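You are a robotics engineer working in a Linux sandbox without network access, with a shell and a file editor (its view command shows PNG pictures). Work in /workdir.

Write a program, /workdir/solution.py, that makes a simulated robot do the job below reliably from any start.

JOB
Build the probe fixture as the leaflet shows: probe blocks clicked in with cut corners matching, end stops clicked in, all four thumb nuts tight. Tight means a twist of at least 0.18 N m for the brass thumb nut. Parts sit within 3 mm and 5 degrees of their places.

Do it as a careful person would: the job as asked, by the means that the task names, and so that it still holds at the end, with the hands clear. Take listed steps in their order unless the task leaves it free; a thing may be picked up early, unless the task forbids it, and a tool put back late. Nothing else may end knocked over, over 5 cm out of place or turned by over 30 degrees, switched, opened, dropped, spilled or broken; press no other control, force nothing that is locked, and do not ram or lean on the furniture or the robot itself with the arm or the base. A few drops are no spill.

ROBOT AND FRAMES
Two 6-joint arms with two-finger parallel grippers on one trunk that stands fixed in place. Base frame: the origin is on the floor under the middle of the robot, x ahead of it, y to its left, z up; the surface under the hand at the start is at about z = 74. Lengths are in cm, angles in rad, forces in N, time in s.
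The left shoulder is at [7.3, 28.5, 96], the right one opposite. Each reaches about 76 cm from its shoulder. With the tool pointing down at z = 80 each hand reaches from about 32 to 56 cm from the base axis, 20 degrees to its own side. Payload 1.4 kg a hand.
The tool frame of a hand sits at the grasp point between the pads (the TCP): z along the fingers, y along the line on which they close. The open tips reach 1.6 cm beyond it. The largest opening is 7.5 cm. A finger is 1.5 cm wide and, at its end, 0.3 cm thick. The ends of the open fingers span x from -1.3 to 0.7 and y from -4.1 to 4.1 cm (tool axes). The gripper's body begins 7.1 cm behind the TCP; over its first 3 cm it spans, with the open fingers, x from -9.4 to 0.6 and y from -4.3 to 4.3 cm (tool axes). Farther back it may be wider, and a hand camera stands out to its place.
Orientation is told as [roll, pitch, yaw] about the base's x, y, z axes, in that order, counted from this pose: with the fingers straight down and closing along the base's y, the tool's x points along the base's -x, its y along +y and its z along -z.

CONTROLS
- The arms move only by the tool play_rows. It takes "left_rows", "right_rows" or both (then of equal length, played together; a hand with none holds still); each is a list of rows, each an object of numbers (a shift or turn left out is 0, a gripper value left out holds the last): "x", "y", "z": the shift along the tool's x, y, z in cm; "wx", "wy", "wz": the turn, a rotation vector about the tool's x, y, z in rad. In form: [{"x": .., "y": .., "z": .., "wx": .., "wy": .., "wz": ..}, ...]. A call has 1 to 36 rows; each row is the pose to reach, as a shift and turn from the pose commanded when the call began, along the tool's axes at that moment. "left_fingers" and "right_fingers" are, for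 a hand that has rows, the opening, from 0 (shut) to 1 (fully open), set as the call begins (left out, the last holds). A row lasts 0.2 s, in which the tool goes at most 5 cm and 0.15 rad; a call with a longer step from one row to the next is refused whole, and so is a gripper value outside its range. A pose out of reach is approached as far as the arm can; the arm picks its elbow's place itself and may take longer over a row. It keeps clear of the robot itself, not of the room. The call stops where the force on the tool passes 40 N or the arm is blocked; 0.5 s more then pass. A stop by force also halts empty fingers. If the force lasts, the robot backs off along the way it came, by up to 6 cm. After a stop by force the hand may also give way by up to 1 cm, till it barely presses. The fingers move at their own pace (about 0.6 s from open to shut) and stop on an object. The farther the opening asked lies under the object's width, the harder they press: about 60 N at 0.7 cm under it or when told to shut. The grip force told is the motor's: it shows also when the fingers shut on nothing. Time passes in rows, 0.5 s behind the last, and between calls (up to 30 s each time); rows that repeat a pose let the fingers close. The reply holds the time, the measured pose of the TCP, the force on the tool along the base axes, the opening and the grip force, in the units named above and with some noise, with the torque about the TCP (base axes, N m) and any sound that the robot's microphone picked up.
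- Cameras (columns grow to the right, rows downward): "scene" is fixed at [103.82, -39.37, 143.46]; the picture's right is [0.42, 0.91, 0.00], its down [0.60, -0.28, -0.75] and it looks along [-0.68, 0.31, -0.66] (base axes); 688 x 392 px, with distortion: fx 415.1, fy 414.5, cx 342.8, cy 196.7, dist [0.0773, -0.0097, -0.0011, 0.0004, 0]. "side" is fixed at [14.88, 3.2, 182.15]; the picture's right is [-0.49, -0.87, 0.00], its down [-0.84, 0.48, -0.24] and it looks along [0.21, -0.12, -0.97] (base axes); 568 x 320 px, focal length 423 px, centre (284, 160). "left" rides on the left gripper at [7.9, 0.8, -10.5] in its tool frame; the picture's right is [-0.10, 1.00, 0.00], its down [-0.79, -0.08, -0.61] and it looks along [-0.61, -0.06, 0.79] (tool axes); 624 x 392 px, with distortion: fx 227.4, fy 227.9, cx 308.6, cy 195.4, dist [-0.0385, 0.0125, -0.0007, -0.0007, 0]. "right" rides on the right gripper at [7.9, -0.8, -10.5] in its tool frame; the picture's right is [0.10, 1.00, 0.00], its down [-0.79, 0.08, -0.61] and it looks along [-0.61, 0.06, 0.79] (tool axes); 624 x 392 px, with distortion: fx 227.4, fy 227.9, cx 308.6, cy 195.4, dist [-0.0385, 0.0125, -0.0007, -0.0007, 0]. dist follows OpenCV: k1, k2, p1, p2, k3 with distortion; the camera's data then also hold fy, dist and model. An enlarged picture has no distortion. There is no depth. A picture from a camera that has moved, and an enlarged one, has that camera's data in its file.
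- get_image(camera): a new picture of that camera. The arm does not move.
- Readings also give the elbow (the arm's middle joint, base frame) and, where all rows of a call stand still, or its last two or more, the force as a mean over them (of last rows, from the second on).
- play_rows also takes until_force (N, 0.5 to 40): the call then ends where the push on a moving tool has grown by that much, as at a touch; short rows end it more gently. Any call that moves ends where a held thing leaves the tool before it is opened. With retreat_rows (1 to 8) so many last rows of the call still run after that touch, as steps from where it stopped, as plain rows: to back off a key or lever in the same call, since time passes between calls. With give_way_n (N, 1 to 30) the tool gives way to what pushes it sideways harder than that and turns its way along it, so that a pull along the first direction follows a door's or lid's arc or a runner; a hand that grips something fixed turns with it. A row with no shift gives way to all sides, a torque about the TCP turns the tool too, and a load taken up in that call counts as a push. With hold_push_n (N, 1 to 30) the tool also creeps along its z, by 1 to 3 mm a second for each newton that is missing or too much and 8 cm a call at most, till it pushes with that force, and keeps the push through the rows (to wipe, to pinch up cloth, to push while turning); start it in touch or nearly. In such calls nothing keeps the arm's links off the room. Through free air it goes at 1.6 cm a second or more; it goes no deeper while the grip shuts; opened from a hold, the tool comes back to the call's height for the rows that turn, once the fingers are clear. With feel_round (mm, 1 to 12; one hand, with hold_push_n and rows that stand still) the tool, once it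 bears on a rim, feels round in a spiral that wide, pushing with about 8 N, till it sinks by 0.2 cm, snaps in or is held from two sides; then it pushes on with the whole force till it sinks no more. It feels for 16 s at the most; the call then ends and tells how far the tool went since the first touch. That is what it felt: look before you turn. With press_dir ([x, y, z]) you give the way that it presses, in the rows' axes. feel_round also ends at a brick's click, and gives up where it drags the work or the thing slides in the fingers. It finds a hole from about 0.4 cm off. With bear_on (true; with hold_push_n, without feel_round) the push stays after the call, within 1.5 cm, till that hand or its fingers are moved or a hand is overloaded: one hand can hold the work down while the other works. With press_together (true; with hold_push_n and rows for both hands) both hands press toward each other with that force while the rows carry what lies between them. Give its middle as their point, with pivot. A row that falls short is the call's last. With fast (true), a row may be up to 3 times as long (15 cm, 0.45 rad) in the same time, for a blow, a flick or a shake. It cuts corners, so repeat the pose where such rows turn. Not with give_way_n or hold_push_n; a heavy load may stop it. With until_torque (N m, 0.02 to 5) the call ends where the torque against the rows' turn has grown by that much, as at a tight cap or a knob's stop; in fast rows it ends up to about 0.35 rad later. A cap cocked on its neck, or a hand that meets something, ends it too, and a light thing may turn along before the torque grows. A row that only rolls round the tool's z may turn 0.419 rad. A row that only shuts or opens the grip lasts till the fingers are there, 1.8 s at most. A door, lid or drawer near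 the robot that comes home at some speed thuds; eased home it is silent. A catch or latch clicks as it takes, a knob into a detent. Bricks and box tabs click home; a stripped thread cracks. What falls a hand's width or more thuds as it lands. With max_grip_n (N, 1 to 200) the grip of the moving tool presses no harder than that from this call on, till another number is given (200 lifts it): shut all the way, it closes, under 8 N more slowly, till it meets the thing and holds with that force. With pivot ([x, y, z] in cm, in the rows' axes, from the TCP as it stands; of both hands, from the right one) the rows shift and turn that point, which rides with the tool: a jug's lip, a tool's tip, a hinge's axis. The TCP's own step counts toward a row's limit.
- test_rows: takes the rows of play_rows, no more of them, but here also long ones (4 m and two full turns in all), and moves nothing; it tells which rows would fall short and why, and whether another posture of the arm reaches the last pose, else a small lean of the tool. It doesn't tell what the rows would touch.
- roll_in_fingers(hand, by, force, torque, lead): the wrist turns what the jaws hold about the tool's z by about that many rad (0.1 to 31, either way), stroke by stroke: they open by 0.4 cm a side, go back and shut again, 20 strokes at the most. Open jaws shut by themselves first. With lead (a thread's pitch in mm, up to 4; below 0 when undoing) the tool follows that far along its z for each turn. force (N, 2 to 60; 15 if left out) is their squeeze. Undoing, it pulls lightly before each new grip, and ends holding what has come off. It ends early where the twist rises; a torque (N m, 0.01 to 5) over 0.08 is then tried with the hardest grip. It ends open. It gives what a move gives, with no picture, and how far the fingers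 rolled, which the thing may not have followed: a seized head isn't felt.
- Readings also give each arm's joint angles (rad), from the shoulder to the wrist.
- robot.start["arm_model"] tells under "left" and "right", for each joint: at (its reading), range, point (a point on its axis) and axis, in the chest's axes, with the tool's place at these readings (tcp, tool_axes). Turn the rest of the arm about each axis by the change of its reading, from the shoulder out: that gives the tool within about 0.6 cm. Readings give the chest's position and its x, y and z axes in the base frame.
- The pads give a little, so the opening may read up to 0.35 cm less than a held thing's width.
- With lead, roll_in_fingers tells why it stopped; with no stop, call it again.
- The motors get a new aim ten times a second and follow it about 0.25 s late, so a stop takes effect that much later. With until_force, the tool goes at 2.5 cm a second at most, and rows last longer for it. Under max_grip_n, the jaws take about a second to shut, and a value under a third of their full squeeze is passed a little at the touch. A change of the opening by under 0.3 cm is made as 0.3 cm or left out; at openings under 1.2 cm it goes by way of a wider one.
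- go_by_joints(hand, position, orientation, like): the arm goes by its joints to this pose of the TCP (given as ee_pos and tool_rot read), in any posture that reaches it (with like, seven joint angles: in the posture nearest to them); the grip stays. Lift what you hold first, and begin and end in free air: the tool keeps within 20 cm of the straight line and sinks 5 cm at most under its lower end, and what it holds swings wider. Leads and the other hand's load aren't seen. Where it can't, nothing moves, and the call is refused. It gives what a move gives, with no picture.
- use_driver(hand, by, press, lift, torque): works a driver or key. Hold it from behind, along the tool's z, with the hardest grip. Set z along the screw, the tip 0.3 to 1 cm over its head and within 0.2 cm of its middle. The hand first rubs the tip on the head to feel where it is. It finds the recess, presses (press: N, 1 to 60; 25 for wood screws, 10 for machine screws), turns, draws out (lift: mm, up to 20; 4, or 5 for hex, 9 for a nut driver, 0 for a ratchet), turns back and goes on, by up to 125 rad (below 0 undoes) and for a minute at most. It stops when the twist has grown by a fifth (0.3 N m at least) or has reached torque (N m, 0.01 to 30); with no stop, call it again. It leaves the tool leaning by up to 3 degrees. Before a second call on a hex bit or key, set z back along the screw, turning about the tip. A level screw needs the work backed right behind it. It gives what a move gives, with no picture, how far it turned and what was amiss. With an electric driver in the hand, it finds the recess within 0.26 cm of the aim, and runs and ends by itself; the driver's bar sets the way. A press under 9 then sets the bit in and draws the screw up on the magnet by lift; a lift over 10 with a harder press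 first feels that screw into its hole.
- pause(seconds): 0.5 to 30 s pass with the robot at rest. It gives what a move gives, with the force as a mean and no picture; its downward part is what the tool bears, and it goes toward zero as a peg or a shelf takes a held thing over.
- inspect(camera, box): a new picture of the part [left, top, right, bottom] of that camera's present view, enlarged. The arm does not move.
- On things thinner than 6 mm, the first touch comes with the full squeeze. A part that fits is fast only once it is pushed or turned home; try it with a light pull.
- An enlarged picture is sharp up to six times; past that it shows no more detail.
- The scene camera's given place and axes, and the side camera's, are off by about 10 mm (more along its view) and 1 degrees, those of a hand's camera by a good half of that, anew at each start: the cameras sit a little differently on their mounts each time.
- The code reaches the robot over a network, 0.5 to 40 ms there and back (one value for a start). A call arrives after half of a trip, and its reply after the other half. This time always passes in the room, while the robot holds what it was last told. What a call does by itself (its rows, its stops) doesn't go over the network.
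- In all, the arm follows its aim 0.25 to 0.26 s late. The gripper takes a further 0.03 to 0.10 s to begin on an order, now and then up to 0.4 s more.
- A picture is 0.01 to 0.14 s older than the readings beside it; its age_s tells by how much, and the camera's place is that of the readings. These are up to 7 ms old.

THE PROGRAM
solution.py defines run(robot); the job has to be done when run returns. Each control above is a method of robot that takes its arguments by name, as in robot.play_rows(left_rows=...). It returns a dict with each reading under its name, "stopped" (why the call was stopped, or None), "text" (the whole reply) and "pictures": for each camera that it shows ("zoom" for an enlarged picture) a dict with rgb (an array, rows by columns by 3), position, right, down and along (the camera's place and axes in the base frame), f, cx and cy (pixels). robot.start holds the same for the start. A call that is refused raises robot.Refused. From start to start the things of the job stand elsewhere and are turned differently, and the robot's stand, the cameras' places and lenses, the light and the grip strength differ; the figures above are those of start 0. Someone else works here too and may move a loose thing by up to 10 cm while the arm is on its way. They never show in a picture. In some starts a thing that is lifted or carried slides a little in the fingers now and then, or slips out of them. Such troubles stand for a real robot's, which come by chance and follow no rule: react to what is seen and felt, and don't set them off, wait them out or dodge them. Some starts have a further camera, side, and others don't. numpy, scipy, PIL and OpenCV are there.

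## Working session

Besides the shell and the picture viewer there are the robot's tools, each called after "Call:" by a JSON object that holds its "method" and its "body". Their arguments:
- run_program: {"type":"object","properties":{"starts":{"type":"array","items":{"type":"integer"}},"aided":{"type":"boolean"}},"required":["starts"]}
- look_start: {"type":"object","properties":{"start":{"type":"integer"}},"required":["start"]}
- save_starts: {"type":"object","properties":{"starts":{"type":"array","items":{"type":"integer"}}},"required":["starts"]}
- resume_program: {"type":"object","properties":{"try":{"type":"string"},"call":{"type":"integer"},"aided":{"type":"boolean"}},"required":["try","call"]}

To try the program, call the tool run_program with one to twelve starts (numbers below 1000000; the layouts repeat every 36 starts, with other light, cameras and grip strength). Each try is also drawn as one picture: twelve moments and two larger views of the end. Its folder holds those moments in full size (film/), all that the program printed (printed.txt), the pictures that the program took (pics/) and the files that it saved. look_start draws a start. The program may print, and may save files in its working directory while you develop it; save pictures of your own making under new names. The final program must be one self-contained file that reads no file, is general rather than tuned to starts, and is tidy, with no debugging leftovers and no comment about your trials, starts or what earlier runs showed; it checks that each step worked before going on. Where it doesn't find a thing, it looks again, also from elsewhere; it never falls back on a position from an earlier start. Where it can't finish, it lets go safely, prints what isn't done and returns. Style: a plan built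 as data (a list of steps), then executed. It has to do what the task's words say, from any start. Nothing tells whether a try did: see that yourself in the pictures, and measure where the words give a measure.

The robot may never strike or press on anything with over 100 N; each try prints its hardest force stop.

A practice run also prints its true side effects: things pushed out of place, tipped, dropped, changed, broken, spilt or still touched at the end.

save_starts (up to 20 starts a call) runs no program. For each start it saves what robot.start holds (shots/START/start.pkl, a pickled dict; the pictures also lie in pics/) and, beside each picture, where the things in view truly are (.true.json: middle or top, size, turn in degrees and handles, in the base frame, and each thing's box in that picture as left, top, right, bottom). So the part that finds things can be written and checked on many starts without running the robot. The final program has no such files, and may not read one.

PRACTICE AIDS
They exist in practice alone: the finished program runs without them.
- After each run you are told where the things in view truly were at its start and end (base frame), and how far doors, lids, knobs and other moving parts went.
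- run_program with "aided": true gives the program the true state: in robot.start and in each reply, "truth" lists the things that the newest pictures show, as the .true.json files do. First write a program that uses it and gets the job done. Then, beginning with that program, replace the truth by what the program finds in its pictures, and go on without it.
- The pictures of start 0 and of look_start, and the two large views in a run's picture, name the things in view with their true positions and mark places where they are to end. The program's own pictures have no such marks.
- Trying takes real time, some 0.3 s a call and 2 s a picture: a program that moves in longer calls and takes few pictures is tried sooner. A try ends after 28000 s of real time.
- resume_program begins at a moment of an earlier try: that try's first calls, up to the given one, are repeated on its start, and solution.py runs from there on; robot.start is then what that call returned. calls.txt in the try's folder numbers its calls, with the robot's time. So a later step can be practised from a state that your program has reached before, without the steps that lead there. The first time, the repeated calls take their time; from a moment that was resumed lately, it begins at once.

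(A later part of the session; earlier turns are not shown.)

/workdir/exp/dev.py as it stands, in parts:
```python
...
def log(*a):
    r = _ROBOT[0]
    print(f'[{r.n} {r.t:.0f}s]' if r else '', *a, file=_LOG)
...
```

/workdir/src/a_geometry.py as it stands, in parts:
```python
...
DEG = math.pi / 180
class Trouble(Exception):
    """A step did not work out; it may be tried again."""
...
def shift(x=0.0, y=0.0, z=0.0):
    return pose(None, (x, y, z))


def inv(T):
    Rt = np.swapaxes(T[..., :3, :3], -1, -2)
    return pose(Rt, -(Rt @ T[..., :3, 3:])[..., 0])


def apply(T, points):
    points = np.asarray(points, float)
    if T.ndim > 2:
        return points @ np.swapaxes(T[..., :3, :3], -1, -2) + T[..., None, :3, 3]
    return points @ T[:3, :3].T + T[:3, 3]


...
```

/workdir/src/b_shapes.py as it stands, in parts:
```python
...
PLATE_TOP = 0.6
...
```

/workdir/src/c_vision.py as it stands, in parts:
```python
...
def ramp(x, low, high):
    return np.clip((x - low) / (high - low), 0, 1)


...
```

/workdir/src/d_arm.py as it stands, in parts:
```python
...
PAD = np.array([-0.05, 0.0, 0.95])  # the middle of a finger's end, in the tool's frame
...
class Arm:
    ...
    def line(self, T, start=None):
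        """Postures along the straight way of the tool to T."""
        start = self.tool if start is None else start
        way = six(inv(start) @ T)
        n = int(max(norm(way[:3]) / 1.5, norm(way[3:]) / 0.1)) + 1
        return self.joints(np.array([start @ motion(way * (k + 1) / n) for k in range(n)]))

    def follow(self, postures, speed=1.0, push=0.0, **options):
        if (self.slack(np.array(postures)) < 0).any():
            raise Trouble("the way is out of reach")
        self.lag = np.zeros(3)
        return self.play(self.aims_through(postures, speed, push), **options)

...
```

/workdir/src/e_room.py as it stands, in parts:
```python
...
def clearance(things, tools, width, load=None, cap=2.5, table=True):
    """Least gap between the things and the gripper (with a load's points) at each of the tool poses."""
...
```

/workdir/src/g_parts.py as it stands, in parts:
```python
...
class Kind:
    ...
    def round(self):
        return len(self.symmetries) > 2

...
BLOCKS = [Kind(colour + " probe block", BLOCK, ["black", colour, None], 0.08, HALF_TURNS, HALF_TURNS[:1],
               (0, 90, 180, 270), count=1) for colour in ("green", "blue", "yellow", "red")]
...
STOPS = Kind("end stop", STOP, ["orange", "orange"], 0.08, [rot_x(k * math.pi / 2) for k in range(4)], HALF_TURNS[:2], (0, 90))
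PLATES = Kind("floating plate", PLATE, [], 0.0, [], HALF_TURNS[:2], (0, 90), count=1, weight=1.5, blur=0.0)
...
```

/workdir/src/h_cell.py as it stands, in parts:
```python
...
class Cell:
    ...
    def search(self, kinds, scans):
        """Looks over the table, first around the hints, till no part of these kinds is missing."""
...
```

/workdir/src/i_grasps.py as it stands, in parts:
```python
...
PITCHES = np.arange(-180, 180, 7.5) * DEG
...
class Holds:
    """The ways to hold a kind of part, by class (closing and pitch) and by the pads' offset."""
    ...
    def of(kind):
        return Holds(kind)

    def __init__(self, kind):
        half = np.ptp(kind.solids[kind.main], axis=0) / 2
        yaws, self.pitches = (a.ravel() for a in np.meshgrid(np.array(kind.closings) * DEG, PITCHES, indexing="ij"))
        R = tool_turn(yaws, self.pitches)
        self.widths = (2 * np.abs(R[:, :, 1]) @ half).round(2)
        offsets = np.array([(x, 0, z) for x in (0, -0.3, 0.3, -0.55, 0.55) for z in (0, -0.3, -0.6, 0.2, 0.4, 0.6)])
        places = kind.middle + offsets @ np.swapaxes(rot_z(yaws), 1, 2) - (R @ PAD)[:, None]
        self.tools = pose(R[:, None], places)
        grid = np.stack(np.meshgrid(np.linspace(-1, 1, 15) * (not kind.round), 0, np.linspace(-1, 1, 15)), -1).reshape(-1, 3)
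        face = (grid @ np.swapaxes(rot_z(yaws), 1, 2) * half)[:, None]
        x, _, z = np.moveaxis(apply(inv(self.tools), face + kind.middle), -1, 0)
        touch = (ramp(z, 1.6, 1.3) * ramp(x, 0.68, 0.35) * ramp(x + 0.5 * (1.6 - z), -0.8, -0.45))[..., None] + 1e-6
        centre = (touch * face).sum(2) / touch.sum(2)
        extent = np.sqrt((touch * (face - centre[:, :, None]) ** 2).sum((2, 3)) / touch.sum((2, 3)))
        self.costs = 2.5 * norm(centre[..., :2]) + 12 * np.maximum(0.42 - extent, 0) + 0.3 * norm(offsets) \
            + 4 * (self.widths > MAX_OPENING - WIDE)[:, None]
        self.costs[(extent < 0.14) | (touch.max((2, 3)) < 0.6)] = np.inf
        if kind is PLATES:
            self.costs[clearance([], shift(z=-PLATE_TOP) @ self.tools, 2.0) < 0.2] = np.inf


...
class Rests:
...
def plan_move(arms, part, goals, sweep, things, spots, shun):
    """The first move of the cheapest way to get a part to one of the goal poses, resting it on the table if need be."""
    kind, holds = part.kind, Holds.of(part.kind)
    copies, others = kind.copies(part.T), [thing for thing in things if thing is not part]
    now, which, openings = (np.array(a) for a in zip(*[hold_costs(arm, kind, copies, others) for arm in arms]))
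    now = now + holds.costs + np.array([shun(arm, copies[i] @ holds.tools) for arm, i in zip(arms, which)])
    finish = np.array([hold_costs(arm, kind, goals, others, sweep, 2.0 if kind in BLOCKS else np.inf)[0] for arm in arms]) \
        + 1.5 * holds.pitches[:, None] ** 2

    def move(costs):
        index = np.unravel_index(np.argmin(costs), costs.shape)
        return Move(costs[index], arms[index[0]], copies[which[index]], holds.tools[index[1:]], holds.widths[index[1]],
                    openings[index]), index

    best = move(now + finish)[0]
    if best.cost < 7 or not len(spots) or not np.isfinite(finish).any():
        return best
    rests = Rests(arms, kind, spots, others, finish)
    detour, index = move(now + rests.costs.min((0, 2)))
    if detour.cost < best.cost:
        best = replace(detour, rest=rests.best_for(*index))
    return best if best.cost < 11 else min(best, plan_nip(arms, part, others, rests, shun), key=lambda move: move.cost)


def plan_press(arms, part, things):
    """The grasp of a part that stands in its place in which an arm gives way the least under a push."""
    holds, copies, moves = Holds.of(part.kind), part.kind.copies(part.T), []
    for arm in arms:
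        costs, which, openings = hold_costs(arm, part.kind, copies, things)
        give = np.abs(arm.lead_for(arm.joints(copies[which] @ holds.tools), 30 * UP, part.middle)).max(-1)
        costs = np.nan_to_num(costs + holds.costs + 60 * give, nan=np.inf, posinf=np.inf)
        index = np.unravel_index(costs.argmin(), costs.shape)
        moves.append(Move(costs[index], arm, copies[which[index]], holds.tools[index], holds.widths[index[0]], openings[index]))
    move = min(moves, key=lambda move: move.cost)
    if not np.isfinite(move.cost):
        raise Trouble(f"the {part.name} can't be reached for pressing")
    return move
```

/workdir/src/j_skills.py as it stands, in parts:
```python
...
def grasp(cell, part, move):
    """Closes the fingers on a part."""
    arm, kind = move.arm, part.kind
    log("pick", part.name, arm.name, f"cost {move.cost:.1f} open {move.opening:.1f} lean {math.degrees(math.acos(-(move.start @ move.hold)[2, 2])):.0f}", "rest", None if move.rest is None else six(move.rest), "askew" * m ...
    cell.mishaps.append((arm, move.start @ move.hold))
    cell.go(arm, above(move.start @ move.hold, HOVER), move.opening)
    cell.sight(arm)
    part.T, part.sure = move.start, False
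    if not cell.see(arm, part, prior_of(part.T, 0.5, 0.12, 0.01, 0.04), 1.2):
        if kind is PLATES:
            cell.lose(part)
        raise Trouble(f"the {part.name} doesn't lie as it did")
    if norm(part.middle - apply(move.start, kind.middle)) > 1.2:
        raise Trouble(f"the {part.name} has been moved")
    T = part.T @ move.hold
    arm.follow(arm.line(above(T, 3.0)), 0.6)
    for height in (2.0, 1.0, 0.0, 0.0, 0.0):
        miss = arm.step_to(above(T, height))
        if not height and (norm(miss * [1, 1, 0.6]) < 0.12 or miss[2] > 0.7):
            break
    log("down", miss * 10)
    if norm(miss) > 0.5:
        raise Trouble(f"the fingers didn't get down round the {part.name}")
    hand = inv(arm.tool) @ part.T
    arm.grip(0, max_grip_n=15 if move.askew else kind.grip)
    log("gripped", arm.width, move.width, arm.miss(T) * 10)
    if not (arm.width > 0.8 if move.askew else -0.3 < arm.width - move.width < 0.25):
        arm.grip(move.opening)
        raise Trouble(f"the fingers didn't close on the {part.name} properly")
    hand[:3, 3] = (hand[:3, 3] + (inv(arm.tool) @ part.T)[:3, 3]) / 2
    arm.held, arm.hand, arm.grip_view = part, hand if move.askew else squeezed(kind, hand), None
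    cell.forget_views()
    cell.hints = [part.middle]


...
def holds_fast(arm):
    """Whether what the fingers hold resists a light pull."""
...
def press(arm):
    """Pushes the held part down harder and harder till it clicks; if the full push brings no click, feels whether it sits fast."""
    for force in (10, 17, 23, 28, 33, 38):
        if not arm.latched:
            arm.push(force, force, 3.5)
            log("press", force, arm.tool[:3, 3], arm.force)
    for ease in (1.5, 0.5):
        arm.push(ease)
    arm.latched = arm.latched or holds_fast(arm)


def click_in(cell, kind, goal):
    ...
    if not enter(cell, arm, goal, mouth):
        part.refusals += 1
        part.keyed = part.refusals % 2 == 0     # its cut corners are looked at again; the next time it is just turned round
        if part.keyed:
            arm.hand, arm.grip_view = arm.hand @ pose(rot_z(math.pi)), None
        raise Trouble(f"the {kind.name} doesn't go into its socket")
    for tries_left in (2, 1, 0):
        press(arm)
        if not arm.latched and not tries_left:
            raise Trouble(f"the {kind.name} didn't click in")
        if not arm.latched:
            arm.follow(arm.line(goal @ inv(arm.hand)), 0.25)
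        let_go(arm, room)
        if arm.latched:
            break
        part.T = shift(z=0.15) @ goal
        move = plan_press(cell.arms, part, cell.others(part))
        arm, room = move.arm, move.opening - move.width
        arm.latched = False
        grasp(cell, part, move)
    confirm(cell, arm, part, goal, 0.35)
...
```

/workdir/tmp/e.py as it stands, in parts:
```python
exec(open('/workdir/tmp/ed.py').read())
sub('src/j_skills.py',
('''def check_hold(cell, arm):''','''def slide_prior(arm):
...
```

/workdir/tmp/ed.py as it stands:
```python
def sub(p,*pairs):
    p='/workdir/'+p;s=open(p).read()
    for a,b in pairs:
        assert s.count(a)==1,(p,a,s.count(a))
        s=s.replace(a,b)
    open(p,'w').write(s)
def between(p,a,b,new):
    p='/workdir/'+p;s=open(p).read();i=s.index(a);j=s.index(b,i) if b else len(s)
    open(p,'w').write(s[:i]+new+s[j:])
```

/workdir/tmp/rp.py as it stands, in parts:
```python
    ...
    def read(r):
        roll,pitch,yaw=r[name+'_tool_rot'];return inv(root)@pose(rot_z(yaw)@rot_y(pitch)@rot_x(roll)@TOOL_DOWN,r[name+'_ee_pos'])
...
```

```bash
cd /workdir && ./lg 041_start140 1540 1990 "displacement|identify|CPU|marks|heat" | cut -c1-170 | head -150
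```

```text
1542 stroke 0.38 None 17 [0.09 -2.03 -0.46]
1548 stroke 0.33 None 17 [-0.07 -1.92 -3.13]
1555 stroke 0.29 None 17 [-0.12 -2.33 -2.27]
1561 stroke 0.25 None 17 [0.02 -1.35 -1.53]
1569 stroke 0.2 None 17 [-0.24 -2.14 -2.67]
1575 stroke 0.16 None 17 [-0.18 -2.57 0.93]
1581 stopped stopped in row 22 (left hand): the torque grew by the amount asked; the commanded pose is now the measured one []
1582 stroke 0.11 stopped in row 22 (left hand): the torque grew by 14 [-0.46 -2.29 0.95]
1589 stopped stopped in row 3 (left hand): the torque grew by the amount asked; the commanded pose is now the measured one []
1590 stroke 0.08 stopped in row 3 (left hand): the torque grew by t 1 [1.88 1.53 1.54]
1594 see thumb nut [-1.37 -0.2 1.03 -0.21 0.49 -0.72] m 0.77 n 89 fill 0.91
1594 DONE tighten a thumb nut on the near right post
1594 SNAP 13 call 1594
1594 pick end stop left cost 4.0 open 3.1 lean 45 rest None 
1598 see end stop [1.72 -1.04 0.63 -0.23 -0.43 -0.7] m 0.96 n 66 fill 0.99
1602 down [0.24 0.04 1.18]
1603 gripped 1.52 1.3 [-0.64 1.4 -2.16]
1605 see end stop [0.32 -0.04 2.78 -0.01 -0.76 -0.] m 0.37 n 13 fill 0.80
1605 SLID [-1.89 -0.03 -1.91 0.01 -0.76 -0.01]
1606 goal 2.4 [0.03 0.26 0.4] lean 44 slack 0.78
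1616 above [0.01 -0.31 0.06] [0.15 0.1 12.81]
1618 touched [0. 0.] [0.45 -1.78 3.43]
1619 press 10 [2.63 5.23 7.54] [-3.2 0.8 2.7]
1620 press 17 [2.66 5.18 7.56] [3.8 -0.5 3.6]
1621 stopped stopped in row 11 (left hand): the force on the tool passed its limit at 40 N (the readings are from after the stop); the commanded pose 
1622 press 23 [2.79 5.22 7.46] [5.4 -1.4 -0.6]
1623 heard snap
1623 press 28 [2.66 5.24 7.16] [2.8 -0.8 2.1]
1624 heard pop
1626 pull 0.66
1629 pick end stop left cost 16.0 open 3.1 lean 30 rest None 
1633 see end stop [0.3 0.4 -0.22 -0.05 0.26 -0.75] m 0.97 n 70 fill 0.94
1638 down [-0.21 0.96 0.63]
1639 gripped 1.18 1.3 [0.41 0.54 0.2]
1640 press 10 [2.82 5.47 7.73] [-8.5 1.5 2.5]
1641 press 17 [2.83 5.42 7.77] [6.6 -0.4 1.7]
1642 heard snap
1642 press 23 [2.79 5.34 7.61] [-5.8 0.8 0.4]
1648 see end stop [1.01 0.29 -0.49 -0.14 0.26 -0.26] m 0.96 n 67 fill 0.93
1648 DONE click in end stop 1
1648 SNAP 14 call 1648
1649 RESYNC [0.37 -0.56 -0.55 0.02 0. 0.01]
1653 RESYNC [-0.61 0.36 -0.16 -0.01 -0. 0.01]
1656 pick end stop right cost 6.2 open 3.1 lean 22 rest [-17. -9. 0. 0. 0. 0.] 
1662 see end stop [0.45 1.22 0.46 -0.27 0.19 0.62] m 0.84 n 69 fill 0.92
1667 down [0.73 -0.11 0.99]
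1668 gripped 1.22 1.3 [0.93 -0.93 -0.65]
1670 see end stop [0.39 0.08 1.21 0.01 -0.71 0.] m 0.77 n 30 fill 0.62
1686 pick end stop left cost 2.3 open 3.1 lean 37 rest None 
1692 see end stop [7.02 -5.88 -1.01 -0.18 0.39 -2.27] m 0.87 n 72 fill 0.88
1696 down [0.34 0.03 0.74]
1697 gripped 1.18 1.3 [0.46 -0.62 0.91]
1699 see end stop [0.01 -0.24 0.07 -0.04 0.04 0.01] m 0.41 n 21 fill 0.80
1699 goal 0.8 [0.4 0.4 0.4] lean 38 slack 0.47
1709 above [0.26 0.14 -0.05] [-0.4 0.56 10.97]
1711 touched [0. 0.] [2.27 0.64 5.81]
1712 shoved [2.14 0.88 5.62]
1720 above [-0.12 0.02 0.09] [0.42 0.09 10.72]
1722 touched [0. 0.] [3.05 -0.06 6.25]
1729 above [0.02 -0.04 0.02] [0.82 0.64 9.06]
1731 touched [1.3 0.] [1.77 -0.19 6.03]
1738 above [-0.05 0.22 -0.17] [-1.96 -0.19 13.01]
1740 touched [-1.3 0.] [0.7 -0.69 5.95]
1741 shoved [-0.04 -2.04 5.66]
1749 above [0.1 0.01 -0.04] [-0.48 1.2 8.29]
1751 touched [0. 1.3] [-3.22 0.58 1.83]
1752 press 10 [2.48 -5.11 7.92] [-0.9 -0.1 3.5]
1753 press 17 [2.41 -5.17 7.96] [3.4 -1.9 3.5]
1754 press 23 [2.39 -5.14 8.01] [-3.5 1.9 1.5]
1755 heard snap
1755 stopped stopped in row 8 (left hand): the arm was blocked; the commanded pose is now the measured one []
1756 press 28 [2.44 -5.28 8.01] [2.9 -1.4 1.1]
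1762 see end stop [0.91 -0.73 -0.29 -0.51 0.08 -0.04] m 0.97 n 68 fill 0.93
1762 DONE click in end stop 2
1762 SNAP 15 call 1762
1772 pick end stop right cost 4.2 open 3.9 lean 6 rest [-17. -9. 0. -0. -0. 1.05] 
1776 see end stop [-0.24 -1.67 0.32 -0.18 -0.29 -0.38] m 0.95 n 63 fill 0.99
1780 down [-0.07 -0.57 -0.39]
1781 gripped 2.04 2.1 [-0.07 0.14 -0.17]
1783 see end stop [-0.02 0.36 0.29 0.65 0.01 -0.02] m 0.90 n 35 fill 0.99
1800 pick end stop left cost 0.7 open 3.1 lean 15 rest None 
1806 see end stop [2.01 0. -0.17 -0.34 -0.4 -0.38] m 0.98 n 79 fill 0.96
1812 down [-1.2 0.58 -1.26]
1813 gripped 1.22 1.3 [-1.38 0.68 -1.97]
1815 see end stop [0.06 -0.07 0.55 -0.01 0.36 0.01] m 0.78 n 29 fill 0.95
1815 goal 0.4 [0.37 0.4 0.4] lean 15 slack 0.37
1826 above [-0.06 -0.19 0.27] [-0.14 -1.11 11.31]
1828 touched [0. 0.] [0.04 -0.63 0.34]
1829 press 10 [-3.56 5.38 7.72] [-1.5 0.5 1.4]
1830 press 17 [-3.59 5.41 7.66] [-5.5 1.6 2.1]
1831 heard snap
1831 press 23 [-3.59 5.37 7.61] [-4.1 -0.5 -0.4]
1837 see end stop [0.84 0.26 -1.16 -0.39 0.84 0.84] m 0.97 n 68 fill 0.94
1837 DONE click in end stop 3
1837 SNAP 16 call 1837
1847 pick end stop right cost 5.1 open 3.1 lean 53 rest None 
1851 see end stop [1.67 0.7 -0.32 0.08 -0.39 1.01] m 0.76 n 56 fill 0.95
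1855 down [-0.13 0.52 -1.24]
1856 gripped 1.18 1.3 [0.57 -0.51 -0.71]
1858 see end stop [-0.05 0.17 1.5 0.03 0.3 -0.02] m 0.51 n 18 fill 0.89
1858 SLID [-1.27 0.16 -0.88 -0. 0.3 0.04]
1859 goal 2.8 [0.11 0.27 0.4] lean 53 slack 0.39
1869 above [-0.4 0.23 0.03] [-0.25 -0.69 6.3]
1871 touched [0. 0.] [-1.77 -0.74 3.05]
1872 press 10 [-4.2 -5.21 7.59] [3.4 4.7 4.1]
1873 press 17 [-4.19 -5.25 7.6] [-2.2 -1.7 2.7]
1874 press 23 [-4.16 -5.37 7.55] [-4. -4.5 2.2]
1875 stopped stopped in row 8 (right hand): the arm was blocked; the commanded pose is now the measured one []
1876 press 28 [-3.81 -5.06 8.08] [-4.8 -5.1 -0.3]
1877 stopped stopped in row 10 (right hand): the arm was blocked; the commanded pose is now the measured one []
1878 press 33 [-3.72 -5.14 7.68] [-0.8 -1.5 -0.5]
1879 stopped stopped in row 10 (right hand): the arm was blocked; the commanded pose is now the measured one []
1880 press 38 [-3.36 -5.28 7.52] [-2.5 -3.6 0.]
1883 pull 0.56
1886 pick end stop left cost 12.3 open 3.1 lean 22 rest None 
1892 see end stop [-0.09 -0.55 -0.42 -0.16 0.02 0.19] m 0.86 n 48 fill 0.91
1896 down [-0.94 -0.26 -0.16]
1897 gripped 1.22 1.3 [-0.02 -0.67 0.11]
1898 press 10 [-3.75 -5.25 7.66] [7.5 -2.6 3.7]
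1899 press 17 [-3.67 -5.03 7.62] [3.1 -1.6 1.8]
1900 press 23 [-3.76 -5.13 7.54] [-8. 2.7 2.9]
1901 press 28 [-3.67 -5.02 7.6] [-1. 0.1 6.4]
1902 stopped stopped in row 7 (left hand): the arm was blocked; the commanded pose is now the measured one []
1903 press 33 [-3.62 -5.17 7.67] [0.4 0.6 0.3]
1904 stopped stopped in row 8 (left hand): the arm was blocked; the commanded pose is now the measured one []
1905 press 38 [-3.34 -5.18 8.01] [0.3 -0.5 0.1]
1908 pull 0.78
1911 pick end stop left cost 12.4 open 3.1 lean 22 rest None 
1915 see end stop [0.1 -0.72 -0.51 -0.18 0.02 -0.64] m 0.79 n 44 fill 0.91
1921 down [0.39 -0.12 -0.52]
1922 gripped 1.22 1.3 [0.91 -0.42 -0.43]
1923 press 10 [-3.65 -5.13 7.55] [-7.4 3.2 0.9]
1924 press 17 [-3.68 -5.29 7.58] [1.5 -0.7 3.6]
1925 press 23 [-3.64 -5.09 7.56] [-8.1 3.3 2.8]
1926 press 28 [-3.77 -5.05 7.64] [-7.7 3.4 -0.5]
1927 stopped stopped in row 7 (left hand): the arm was blocked; the commanded pose is now the measured one []
1928 press 33 [-3.7 -5.14 7.73] [3.5 -1.5 1.1]
1929 stopped stopped in row 7 (left hand): the arm was blocked; the commanded pose is now the measured one []
1930 press 38 [-3.59 -5.19 7.72] [8.6 -4.3 1.8]
1933 pull 0.76
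1933 TROUBLE click in end stop 4 - the end stop didn't click in
1951 pick end stop left cost 1.0 open 3.1 lean 23 rest None 
1955 see end stop [0.85 -0.93 -1. -0.17 0.05 0.32] m 0.96 n 78 fill 0.95
1959 down [0.9 -0.08 0.46]
1960 gripped 1.22 1.3 [0.87 -0.01 0.34]
1962 see end stop [0. -0.14 0.99 -0.02 0.62 0.01] m 0.77 n 33 fill 0.70
1962 goal 0.4 [0.4 0.4 0.4] lean 23 slack 0.35
1972 above [0.03 -0.2 -0.09] [-0.85 -0.6 9.02]
1974 touched [0. 0.] [0.23 -0.5 1.71]
1975 heard snap
```

```bash
cd /workdir && cat > tmp/t1.py <<'E'
exec(open('/workdir/lib.py').read())
for kind in (BLOCKS[0],STOPS):
    h=Holds.of(kind);sh=kind.solids[1][:,2].min()
    ends=np.array([[0.7,0,1.6],[-0.8,0,1.6],[-1.6,0,0.8]])
    tips=apply(h.tools,ends)[...,2].min(-1)-sh
    off=apply(h.tools,PAD[None])[...,0,:]-kind.middle
    for c in range(len(h.tools)):
        if c<2*len(PITCHES) and abs(h.pitches[c])<1.1 and round(h.pitches[c]/DEG/7.5)%2==0:
            s=f"{kind.name[:5]} w{h.widths[c]} p{h.pitches[c]/DEG:4.0f}"
            for extra in (0,6):
                cost=h.costs[c]+5*ramp(tips[c],.45,-.05)**2+extra*ramp(tips[c],.6,0)**2
                k=cost.argmin();s+=f" | tips {tips[c,k]:.2f} hold {h.costs[c,k]:.1f} tot {cost[k]:.1f} off {off[c,k]}"
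            print(s)
E
sed -i 's/for z in (0, -0.3, -0.6, 0.2, 0.4, 0.6)\]/for z in (0, -0.3, -0.6, 0.2, 0.4, 0.6, 0.8)]/' src/i_grasps.py; python3 tmp/t1.py; cat runs/041*/log.txt | grep -E "pick|gripped" | awk '/pick/{n=$4; a=/askew/} /gripped/{if(!a)printf "%s %.2f\n", n, $4-$5}' | sed 's/green\|blue\|yellow\|red/block/' | sort | uniq -c | awk '{printf "%s %s:%s  ",$2,$3,$1}'
```

```text
green w3.4 p -60 | tips 0.11 hold 0.9 tot 3.2 off [-0.55  0.    0.8 ] | tips 0.11 hold 0.9 tot 7.3 off [-0.55  0.    0.8 ]
green w3.4 p -45 | tips 0.39 hold 0.3 tot 0.4 off [-0.55  0.    0.8 ] | tips 0.39 hold 0.3 tot 1.2 off [-0.55  0.    0.8 ]
green w3.4 p -30 | tips 0.44 hold 0.3 tot 0.3 off [-0.3  0.   0.8] | tips 0.44 hold 0.3 tot 0.8 off [-0.3  0.   0.8]
green w3.4 p -15 | tips 0.55 hold 0.7 tot 0.7 off [0.  0.  0.8] | tips 0.55 hold 0.7 tot 0.7 off [0.  0.  0.8]
green w3.4 p   0 | tips 0.52 hold 0.5 tot 0.5 off [0.  0.  0.6] | tips 0.52 hold 0.5 tot 0.6 off [0.  0.  0.6]
green w3.4 p  15 | tips 0.35 hold 0.4 tot 0.6 off [0.  0.  0.6] | tips 0.55 hold 0.9 tot 0.9 off [0.  0.  0.8]
green w3.4 p  30 | tips 0.24 hold 0.5 tot 1.5 off [0.  0.  0.6] | tips 0.44 hold 1.5 tot 2.0 off [0.  0.  0.8]
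green w3.4 p  45 | tips 0.39 hold 1.8 tot 1.9 off [0.  0.  0.8] | tips 0.39 hold 1.8 tot 2.7 off [0.  0.  0.8]
green w3.4 p  60 | tips 0.40 hold 1.4 tot 1.5 off [0.  0.  0.8] | tips 0.40 hold 1.4 tot 2.2 off [0.  0.  0.8]
green w2.6 p -60 | tips 0.11 hold 1.4 tot 3.7 off [-0.   -0.55  0.8 ] | tips 0.11 hold 1.4 tot 7.7 off [-0.   -0.55  0.8 ]
green w2.6 p -45 | tips 0.39 hold 0.3 tot 0.4 off [-0.   -0.55  0.8 ] | tips 0.39 hold 0.3 tot 1.2 off [-0.   -0.55  0.8 ]
green w2.6 p -30 | tips 0.44 hold 0.3 tot 0.3 off [-0.  -0.3  0.8] | tips 0.44 hold 0.3 tot 0.8 off [-0.  -0.3  0.8]
green w2.6 p -15 | tips 0.55 hold 0.6 tot 0.6 off [0.  0.  0.8] | tips 0.55 hold 0.6 tot 0.7 off [0.  0.  0.8]
green w2.6 p   0 | tips 0.52 hold 0.5 tot 0.5 off [0.  0.  0.6] | tips 0.52 hold 0.5 tot 0.6 off [0.  0.  0.6]
green w2.6 p  15 | tips 0.35 hold 0.5 tot 0.7 off [0.  0.  0.6] | tips 0.55 hold 0.9 tot 1.0 off [0.  0.  0.8]
green w2.6 p  30 | tips 0.24 hold 0.6 tot 1.5 off [0.  0.  0.6] | tips 0.44 hold 1.5 tot 2.0 off [0.  0.  0.8]
green w2.6 p  45 | tips 0.39 hold 1.8 tot 1.9 off [0.  0.  0.8] | tips 0.39 hold 1.8 tot 2.7 off [0.  0.  0.8]
green w2.6 p  60 | tips 0.40 hold 1.4 tot 1.5 off [0.  0.  0.8] | tips 0.40 hold 1.4 tot 2.1 off [0.  0.  0.8]
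end s w1.3 p -60 | tips 0.18 hold 0.5 tot 2.0 off [-0.55  0.    0.8 ] | tips 0.18 hold 0.5 tot 4.9 off [-0.55  0.    0.8 ]
end s w1.3 p -45 | tips 0.46 hold 0.4 tot 0.4 off [-0.55  0.    0.8 ] | tips 0.46 hold 0.4 tot 0.7 off [-0.55  0.    0.8 ]
end s w1.3 p -30 | tips 0.51 hold 0.3 tot 0.3 off [-0.3  0.   0.8] | tips 0.51 hold 0.3 tot 0.4 off [-0.3  0.   0.8]
end s w1.3 p -15 | tips 0.43 hold 0.5 tot 0.5 off [-0.3  0.   0.6] | tips 0.63 hold 0.6 tot 0.6 off [-0.3  0.   0.8]
end s w1.3 p   0 | tips 0.60 hold 0.5 tot 0.5 off [0.  0.  0.6] | tips 0.60 hold 0.5 tot 0.5 off [0.  0.  0.6]
end s w1.3 p  15 | tips 0.43 hold 0.4 tot 0.4 off [0.  0.  0.6] | tips 0.63 hold 0.7 tot 0.7 off [0.  0.  0.8]
end s w1.3 p  30 | tips 0.31 hold 0.3 tot 0.7 off [0.  0.  0.6] | tips 0.51 hold 1.1 tot 1.2 off [0.  0.  0.8]
end s w1.3 p  45 | tips 0.26 hold 0.3 tot 1.1 off [0.  0.  0.6] | tips 0.46 hold 1.4 tot 1.7 off [0.  0.  0.8]
end s w1.3 p  60 | tips 0.48 hold 1.0 tot 1.0 off [0.  0.  0.8] | tips 0.48 hold 1.0 tot 1.3 off [0.  0.  0.8]
end s w2.1 p -60 | tips 0.18 hold 0.3 tot 1.7 off [-0.   -0.55  0.8 ] | tips 0.18 hold 0.3 tot 4.6 off [-0.   -0.55  0.8 ]
end s w2.1 p -45 | tips 0.46 hold 0.5 tot 0.5 off [-0.   -0.55  0.8 ] | tips 0.46 hold 0.5 tot 0.8 off [-0.   -0.55  0.8 ]
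end s w2.1 p -30 | tips 0.31 hold 0.2 tot 0.6 off [-0.  -0.3  0.6] | tips 0.51 hold 0.7 tot 0.8 off [-0.  -0.3  0.8]
end s w2.1 p -15 | tips 0.43 hold 0.4 tot 0.4 off [-0.  -0.3  0.6] | tips 0.63 hold 0.9 tot 0.9 off [0.  0.  0.8]
end s w2.1 p   0 | tips 0.40 hold 0.3 tot 0.3 off [0.  0.  0.4] | tips 0.60 hold 0.5 tot 0.5 off [0.  0.  0.6]
end s w2.1 p  15 | tips 0.43 hold 0.5 tot 0.5 off [0.  0.  0.6] | tips 0.63 hold 0.9 tot 0.9 off [0.  0.  0.8]
end s w2.1 p  30 | tips 0.31 hold 0.5 tot 0.9 off [0.  0.  0.6] | tips 0.51 hold 1.2 tot 1.4 off [0.  0.  0.8]
end s w2.1 p  45 | tips 0.26 hold 0.7 tot 1.4 off [0.  0.  0.6] | tips 0.46 hold 1.5 tot 1.8 off [0.  0.  0.8]
end s w2.1 p  60 | tips 0.28 hold 0.6 tot 1.2 off [0.  0.3 0.6] | tips 0.48 hold 1.4 tot 1.7 off [0.  0.  0.8]
block -0.04:1  block -0.07:1  block -0.08:10  block -0.09:18  block -0.10:22  block -0.11:6  block -0.12:2  block 0.18:1  end -0.06:2  end -0.08:25  end -0.09:12  end -0.10:17  end -0.11:2  end -0.12:4  end 0.22:1  floating 0.01:1  floating 0.02:4  floating 0.03:10  floating 0.04:1  floating 0.06:2  spring -0.05:1  spring -0.06:6  spring -0.07:21  spring -0.08:9  spring -0.09:10  spring -0.10:2  spring -0.11:2  thumb -0.04:7  thumb -0.05:7  thumb -0.06:9  thumb -0.07:1  thumb -0.08:9  thumb -0.09:12  thumb -0.10:8  thumb -0.11:2  thumb -0.12:1  
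```

```bash
cd /workdir && cat > tmp/e1.py <<'E'
exec(open('/workdir/tmp/ed.py').read())
sub('src/i_grasps.py',
('''        if kind is PLATES:
            self.costs[clearance([], shift(z=-PLATE_TOP) @ self.tools, 2.0) < 0.2] = np.inf
''','''        if kind is PLATES:
            self.costs[clearance([], shift(z=-PLATE_TOP) @ self.tools, 2.0) < 0.2] = np.inf
        # Fingertips that reach down to the shoulder of a part that clicks in would bear on the rim of its socket.
        tips = apply(self.tools, np.array([[0.7, 0, 1.6], [-0.8, 0, 1.6], [-1.6, 0, 0.8]]))[..., 2].min(-1)
        self.pressing = 4 * ramp(tips - kind.solids[kind.main][:, 2].min(), 0.6, 0) ** 2 * (kind in (*BLOCKS, STOPS))
'''),
("        + 1.5 * holds.pitches[:, None] ** 2\n","        + 1.5 * holds.pitches[:, None] ** 2 + holds.pressing\n"),
("costs + holds.costs + 60 * give,","costs + holds.costs + 5 * holds.pressing + 40 * give,"))
sub('src/j_skills.py',
("-0.3 < arm.width - move.width < 0.25","-0.3 < arm.width - move.width < 0.12"),
('''    """Pushes the held part down harder and harder till it clicks; if the full push brings no click, feels whether it sits fast."""''',
 '''    """Pushes the held part down harder and harder till it clicks."""'''),
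('''    arm.latched = arm.latched or holds_fast(arm)
''',''),
('''        if not arm.latched and not tries_left:
            raise Trouble(f"the {kind.name} didn't click in")
        if not arm.latched:
            arm.follow(arm.line(goal @ inv(arm.hand)), 0.25)
''','''        if not arm.latched and not tries_left:
            arm.latched = holds_fast(arm)
            if not arm.latched:
                raise Trouble(f"the {kind.name} didn't click in")
'''))
E
python3 tmp/e1.py; ./lg 041_start121 735 1000 "displacement|identify|CPU|heat|SLID|marks" | cut -c1-150 | head -90
```

```text
737 see spring [0.65 2.32 0.01 2.3 0.15 0.04] m 0.55 n 33 fill 0.93
741 see spring [-0.39 -1.7 -2.61 -0.36 0.71 -0.47] m 0.80 n 36 fill 0.94
741 DONE put a spring on the near right post
741 SNAP 8 call 741
741 pick floating plate left cost 3.6 open 3.2 lean 30 rest None 
747 refit floating plate 0.2 45 [-4.74 36.81 0.13 -0.06 -0.22 12.33]
747 see floating plate [6.31 3. 1.26 -0.09 -0.21 -0.01] m 0.20 n 45 fill 1.00
747 TROUBLE lay the floating plate on the springs - the floating plate is not where it was
753 refit floating plate 1.0 185 [-6.03 43.19 0. 0. -0. 12.14]
753 pick floating plate left cost 3.6 open 3.2 lean 30 rest None 
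757 refit floating plate 1.0 228 [-6.16 43.18 0.15 -0.16 -0.09 12.32]
757 see floating plate [-1.22 0.17 1.51 -0.17 -0.07 0.18] m 1.00 n 228 fill 1.00
763 down [0.06 -0.19 -0.15]
764 gripped 1.38 1.35 [-0.12 0.22 -0.94]
766 refit floating plate 0.97 265 [-6.36 43.26 3.95 0.23 0.49 12.49]
766 see floating plate [-0.22 0.45 -0.25 0.06 0.25 0.29] m 0.97 n 265 fill 1.00
766 goal 2.6 [0.4 0.4 0.4] lean 30 slack 0.06
767 RESYNC [1.19 -0.35 -0.78 0.02 0.04 0.02]
770 refit floating plate 0.99 270 [-0.69 0.81 7.04 2.58 2.05 0.4]
770 see floating plate [-0.03 0.06 -0.09 -0.05 0.01 0.02] m 0.99 n 270 fill 1.00
775 refit floating plate 1.0 270 [-0.15 0.39 6.2 0.71 0.38 0.45]
775 see floating plate [0.03 0. 0.02 -0.18 -0.06 -0.01] m 1.00 n 270 fill 1.00
776 above [0.66 0.58 0.22] [-0.7 0.39 19.65]
778 touched [0. 0.] [2.4 -1.89 15.18]
779 lowered [1.95 -1.48 14.88]
785 refit floating plate 0.97 264 [-0.06 0.21 6.19 0.85 0.17 0.13]
785 see floating plate [0.01 0.03 0.12 -0.04 -0.07 -0.] m 0.97 n 264 fill 1.00
788 above [0.79 0.26 0.25] [0.55 0.1 18.]
790 touched [0. 0.] [3.07 0.25 14.81]
791 lowered [2.31 -1.32 14.7]
797 refit floating plate 0.99 270 [0.03 0.16 6.09 0.48 0.62 -0.12]
797 see floating plate [0.03 -0.05 -0.09 -0.04 -0.04 -0.02] m 0.99 n 270 fill 1.00
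800 above [0.53 0.57 -0.03] [1.48 0.44 19.03]
802 touched [1.3 0.] [3.2 -0.85 14.46]
803 lowered [4.05 -0.46 15.31]
809 refit floating plate 0.99 270 [-0.25 0.2 6.09 0.68 0.44 -0.03]
809 see floating plate [-0. -0.01 -0.01 -0.02 -0.03 0.] m 0.99 n 270 fill 1.00
811 above [0.67 0.54 0.15] [-1.1 1.02 18.46]
813 touched [-1.3 0.] [1.95 -0.42 14.97]
814 lowered [1.29 -1.26 15.32]
820 refit floating plate 0.99 271 [-0.3 0.25 6.28 0.92 0.44 0.03]
820 see floating plate [0. -0.04 -0.03 0.02 -0. -0.01] m 0.99 n 271 fill 1.00
823 above [0.92 0.34 0.08] [0.32 1.7 17.66]
825 touched [0. 1.3] [2.67 1.75 13.88]
826 lowered [2.15 0.14 14.47]
832 refit floating plate 0.99 270 [-0.13 0.16 6.36 0.61 0.84 0.06]
832 see floating plate [0.03 -0.02 -0.01 -0.08 -0.04 0.01] m 0.99 n 270 fill 1.00
834 above [0.5 0.54 0.11] [-0.2 -0.6 17.89]
836 touched [0. -1.3] [2.25 -1.14 14.02]
837 lowered [2.17 -2.44 14.53]
843 refit floating plate 0.99 270 [-0.16 0.25 6.48 0.63 0.82 -0.06]
843 see floating plate [-0.02 0.04 0.04 -0.05 -0.02 -0.] m 0.99 n 270 fill 1.00
845 above [0.68 0.72 -0.] [1.18 1.46 18.61]
847 touched [1.69 1.69] [4.64 -1.8 14.91]
848 lowered [5.26 -0.25 15.59]
854 refit floating plate 0.99 271 [-0.27 0.15 6.22 1.1 0.84 0.06]
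854 see floating plate [0. -0.02 -0.02 0.03 0.02 -0.01] m 0.99 n 271 fill 1.00
856 above [0.99 0.74 -0.] [-2.1 -0.62 18.21]
858 touched [-1.69 -1.69] [0.97 -2.43 15.06]
859 lowered [1.61 -4.07 15.99]
865 refit floating plate 0.99 270 [-0.04 0.1 6.18 0.87 0.85 -0.06]
865 see floating plate [0. -0. -0. -0.01 0. 0.] m 0.99 n 270 fill 1.00
868 above [0.81 0.5 -0.04] [1.49 -2.33 19.19]
870 touched [1.69 -1.69] [5.39 -3.47 13.98]
871 lowered [3.54 -3.08 14.54]
877 refit floating plate 0.99 269 [-0.45 0.24 6.39 0.66 0.99 0.17]
877 see floating plate [-0.05 0.06 -0.01 0.09 0.1 -0.02] m 0.99 n 269 fill 1.00
879 above [0.44 0.59 0.1] [-2.52 1.32 18.83]
881 touched [-1.69 1.69] [-0.51 -0.59 14.35]
882 lowered [1.28 0.26 14.35]
888 refit floating plate 0.99 269 [0.05 0.15 6.45 0.59 0.69 -0.2]
888 see floating plate [0.05 -0.04 0.02 -0.1 -0.06 0.01] m 0.99 n 269 fill 1.00
890 above [0.58 0.59 -0.08] [3.27 0.59 18.49]
892 touched [2.99 0.] [5.6 -0.84 14.81]
893 lowered [5.24 -1.86 14.73]
899 refit floating plate 1.0 272 [-0.69 0.34 6.37 0.92 0.94 0.03]
899 see floating plate [-0.04 0. -0.06 0.18 0.07 -0.01] m 1.00 n 272 fill 1.00
902 above [0.47 0.06 -0.1] [-1.23 -0.54 16.79]
904 touched [-2.99 0.] [-1.55 -0.94 14.01]
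905 lowered [-3.44 -2.08 4.9]
906 lowered [-2.48 -0.42 4.42]
912 refit floating plate 1.0 272 [-0.4 0.36 6.18 0.4 0.74 -0.21]
912 see floating plate [-0.02 0.03 0.04 0.03 0.04 -0.02] m 1.00 n 272 fill 1.00
913 above [0.29 0.55 -0.16] [-0.89 2.88 20.5]
915 touched [0. 2.99] [1.87 -0.24 13.88]
916 lowered [3.04 1.16 14.67]
922 refit floating plate 0.99 270 [-0.11 0.01 6.18 0.84 0.39 0.21]
922 see floating plate [0.03 0. 0.04 -0.11 -0.05 0.] m 0.99 n 270 fill 1.00
924 above [0.79 0.35 0.12] [0.4 -2.23 18.77]
926 touched [0. -2.99] [1.59 -4.33 14.27]
```

```bash
cd /workdir && cat > tmp/plate.py <<'E'
import glob,re,sys
name=sys.argv[2]
for d in sorted(glob.glob('/workdir/runs/'+sys.argv[1]+'*_start*')):
    on=False;out=''
    for l in open(d+'/log.txt'):
        if '] pick ' in l:
            on=name in l
            if on:out+='\n  '+l.split()[0][1:]+' '+('left' if ' left ' in l else 'right')+' '
        if not on:continue
        m=re.search(r'goal .*(lean \d+ slack \S+)',l)
        if m:out+=m[1]+': '
        v=lambda s:','.join(f'{float(x):.0f}' for x in s.split())
        m=re.search(r'touched \[(.*)\] \[(.*)\]',l)
        if m:out+=f' T({v(m[2])})'
        m=re.search(r'lowered \[(.*)\]',l)
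        if m and float(m[1].split()[2])<float(sys.argv[3]):out+=f'>{float(m[1].split()[2]):.1f}'
        if 'TROUBLE' in l:out+=' TROUBLE';on=False
        if 'DONE' in l:out+=' ok';on=False
    print(d[-12:],out)
E
python3 tmp/plate.py 041 floating 12;python3 tmp/plate.py 037 floating 12
```

```text
041_start109 
  573 left  TROUBLE
  585 left lean 45 slack 0.25:  T(2,-1,14) T(2,-2,14) T(4,-1,13) T(1,-2,13) T(2,-0,13) T(3,0,14) T(6,1,15) T(-1,-0,6)>1.2 ok
041_start110 
  608 left lean 0 slack 0.57:  T(-1,-1,9)>0.8 ok
041_start113 
  561 left lean 22 slack 0.34:  T(2,-1,15) T(-1,1,6)>1.6>1.3 ok
041_start114 
  683 left lean 15 slack 0.49:  T(-0,1,5)>0.4 ok
041_start116 
  786 left lean 15 slack 0.41:  T(2,-1,14) T(-0,1,9)>1.1 ok
041_start118 
  850 left lean 15 slack 0.33:  T(-1,-1,5)>1.4 ok
041_start119 
  701 left lean 15 slack 0.16:  T(1,-0,14) T(3,0,14) T(3,0,14) T(-1,1,7)>1.4 ok
041_start120 
  628 left lean 45 slack 0.38:  T(3,-2,13) T(3,-2,12) T(4,0,13) T(-0,-2,13) T(3,2,13) T(1,-3,13) T(4,2,13) T(-2,-0,7)>1.4 ok
041_start121 
  741 left  TROUBLE
  753 left lean 30 slack 0.06:  T(2,-2,15) T(3,0,15) T(3,-1,14) T(2,-0,15) T(3,2,14) T(2,-1,14) T(5,-2,15) T(1,-2,15) T(5,-3,14) T(-1,-1,14) T(6,-1,15) T(-2,-1,14)>4.9>4.4 T(2,-0,14) T(2,-4,14) TROUBLE
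  938 left lean 30 slack 0.06:  T(3,-0,15) T(1,-1,14) T(3,-2,14) T(1,-0,14) T(2,-1,15) T(3,-2,15) T(4,-2,15) T(-1,-2,15) T(3,-2,14) T(1,1,15) T(5,-1,14) T(1,-1,15) T(2,-0,14) T(1,-3,14) TROUBLE
  1117 left lean 30 slack 0.06:  T(1,-1,14) T(2,-1,14) T(4,-0,15) T(-0,0,15) T(3,1,15) T(2,-3,15) T(4,1,15) T(0,-3,14) T(5,-1,15) T(0,0,14) T(5,-1,14) T(-2,-1,14) T(2,2,14) T(2,-4,15) TROUBLE
  1294 left lean 30 slack 0.06:  T(2,-0,14) T(4,-1,14) T(5,-0,14) T(1,0,15) T(2,0,14) T(2,-2,14) T(3,0,14) T(-0,-3,14) T(5,-3,14) T(1,-0,14) T(5,-1,14) T(-0,-1,15) T(0,1,14) T(1,-3,14) TROUBLE
  1472 left lean 30 slack 0.06:  T(3,1,16) T(4,-0,14) T(5,-1,15) T(2,-1,14) T(3,-0,15) T(3,-2,14) T(4,-0,15) T(2,-3,15) T(6,-2,15) T(1,1,14) T(4,-2,14) T(-1,-1,15) T(0,3,14) T(2,-4,14) TROUBLE
  1651 left lean 30 slack 0.06:  T(3,-2,15) T(2,-1,15) T(4,-1,15) T(-0,-1,14) T(1,1,15) T(4,-2,15) T(2,1,14) T(0,-2,14) T(4,-3,14) T(0,-1,14) T(4,-2,14) T(-1,-2,15)>6.6>0.8 ok
041_start122 
  493 left lean 8 slack 0.43:  T(-1,0,7)>0.7 ok
041_start130 
  593 left lean 22 slack 0.39:  T(-2,0,6)>0.8 ok
041_start140 
  708 left  TROUBLE
  720 left  TROUBLE
  739 left lean 30 slack 0.54:  T(-1,0,7)>-0.7 ok
037_start104 
  668 left lean 30 slack 0.55:  T(-0,-0,10)>0.8 ok
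037_start107 
  546 left lean 0 slack 0.38:  T(-1,0,6)>0.3 ok
/037_start75 
  693 left lean 0 slack 0.61:  T(-1,1,14) T(-0,-1,9)>0.1 ok
/037_start76 
  912 left lean 38 slack 0.34:  T(3,0,14) T(1,-1,14) T(3,-0,14) T(2,-1,14) T(-0,1,7)>0.3 ok
/037_start77 
  586 left lean 22 slack 0.34:  T(1,-0,15) T(1,-1,15) T(-0,1,7)>2.7>2.0 ok
/037_start79 
  720 left lean 23 slack 0.34:  T(-1,-0,7)>1.3 ok
/037_start81 
  856 left lean 45 slack 0.40:  T(-2,0,8)>0.4 ok
/037_start84 
/037_start85 
/037_start88 
  614 left lean 0 slack 0.50:  T(-1,-0,6)>0.7 ok
/037_start93 
  629 left lean 0 slack 0.44:  T(-1,2,6)>1.5>1.1 ok
/037_start97 
  701 left lean 22 slack 0.22:  T(2,2,15) T(2,-0,14) T(3,0,15) T(1,-0,14) T(1,-0,14) T(-0,1,6)>2.0>0.8 ok
```

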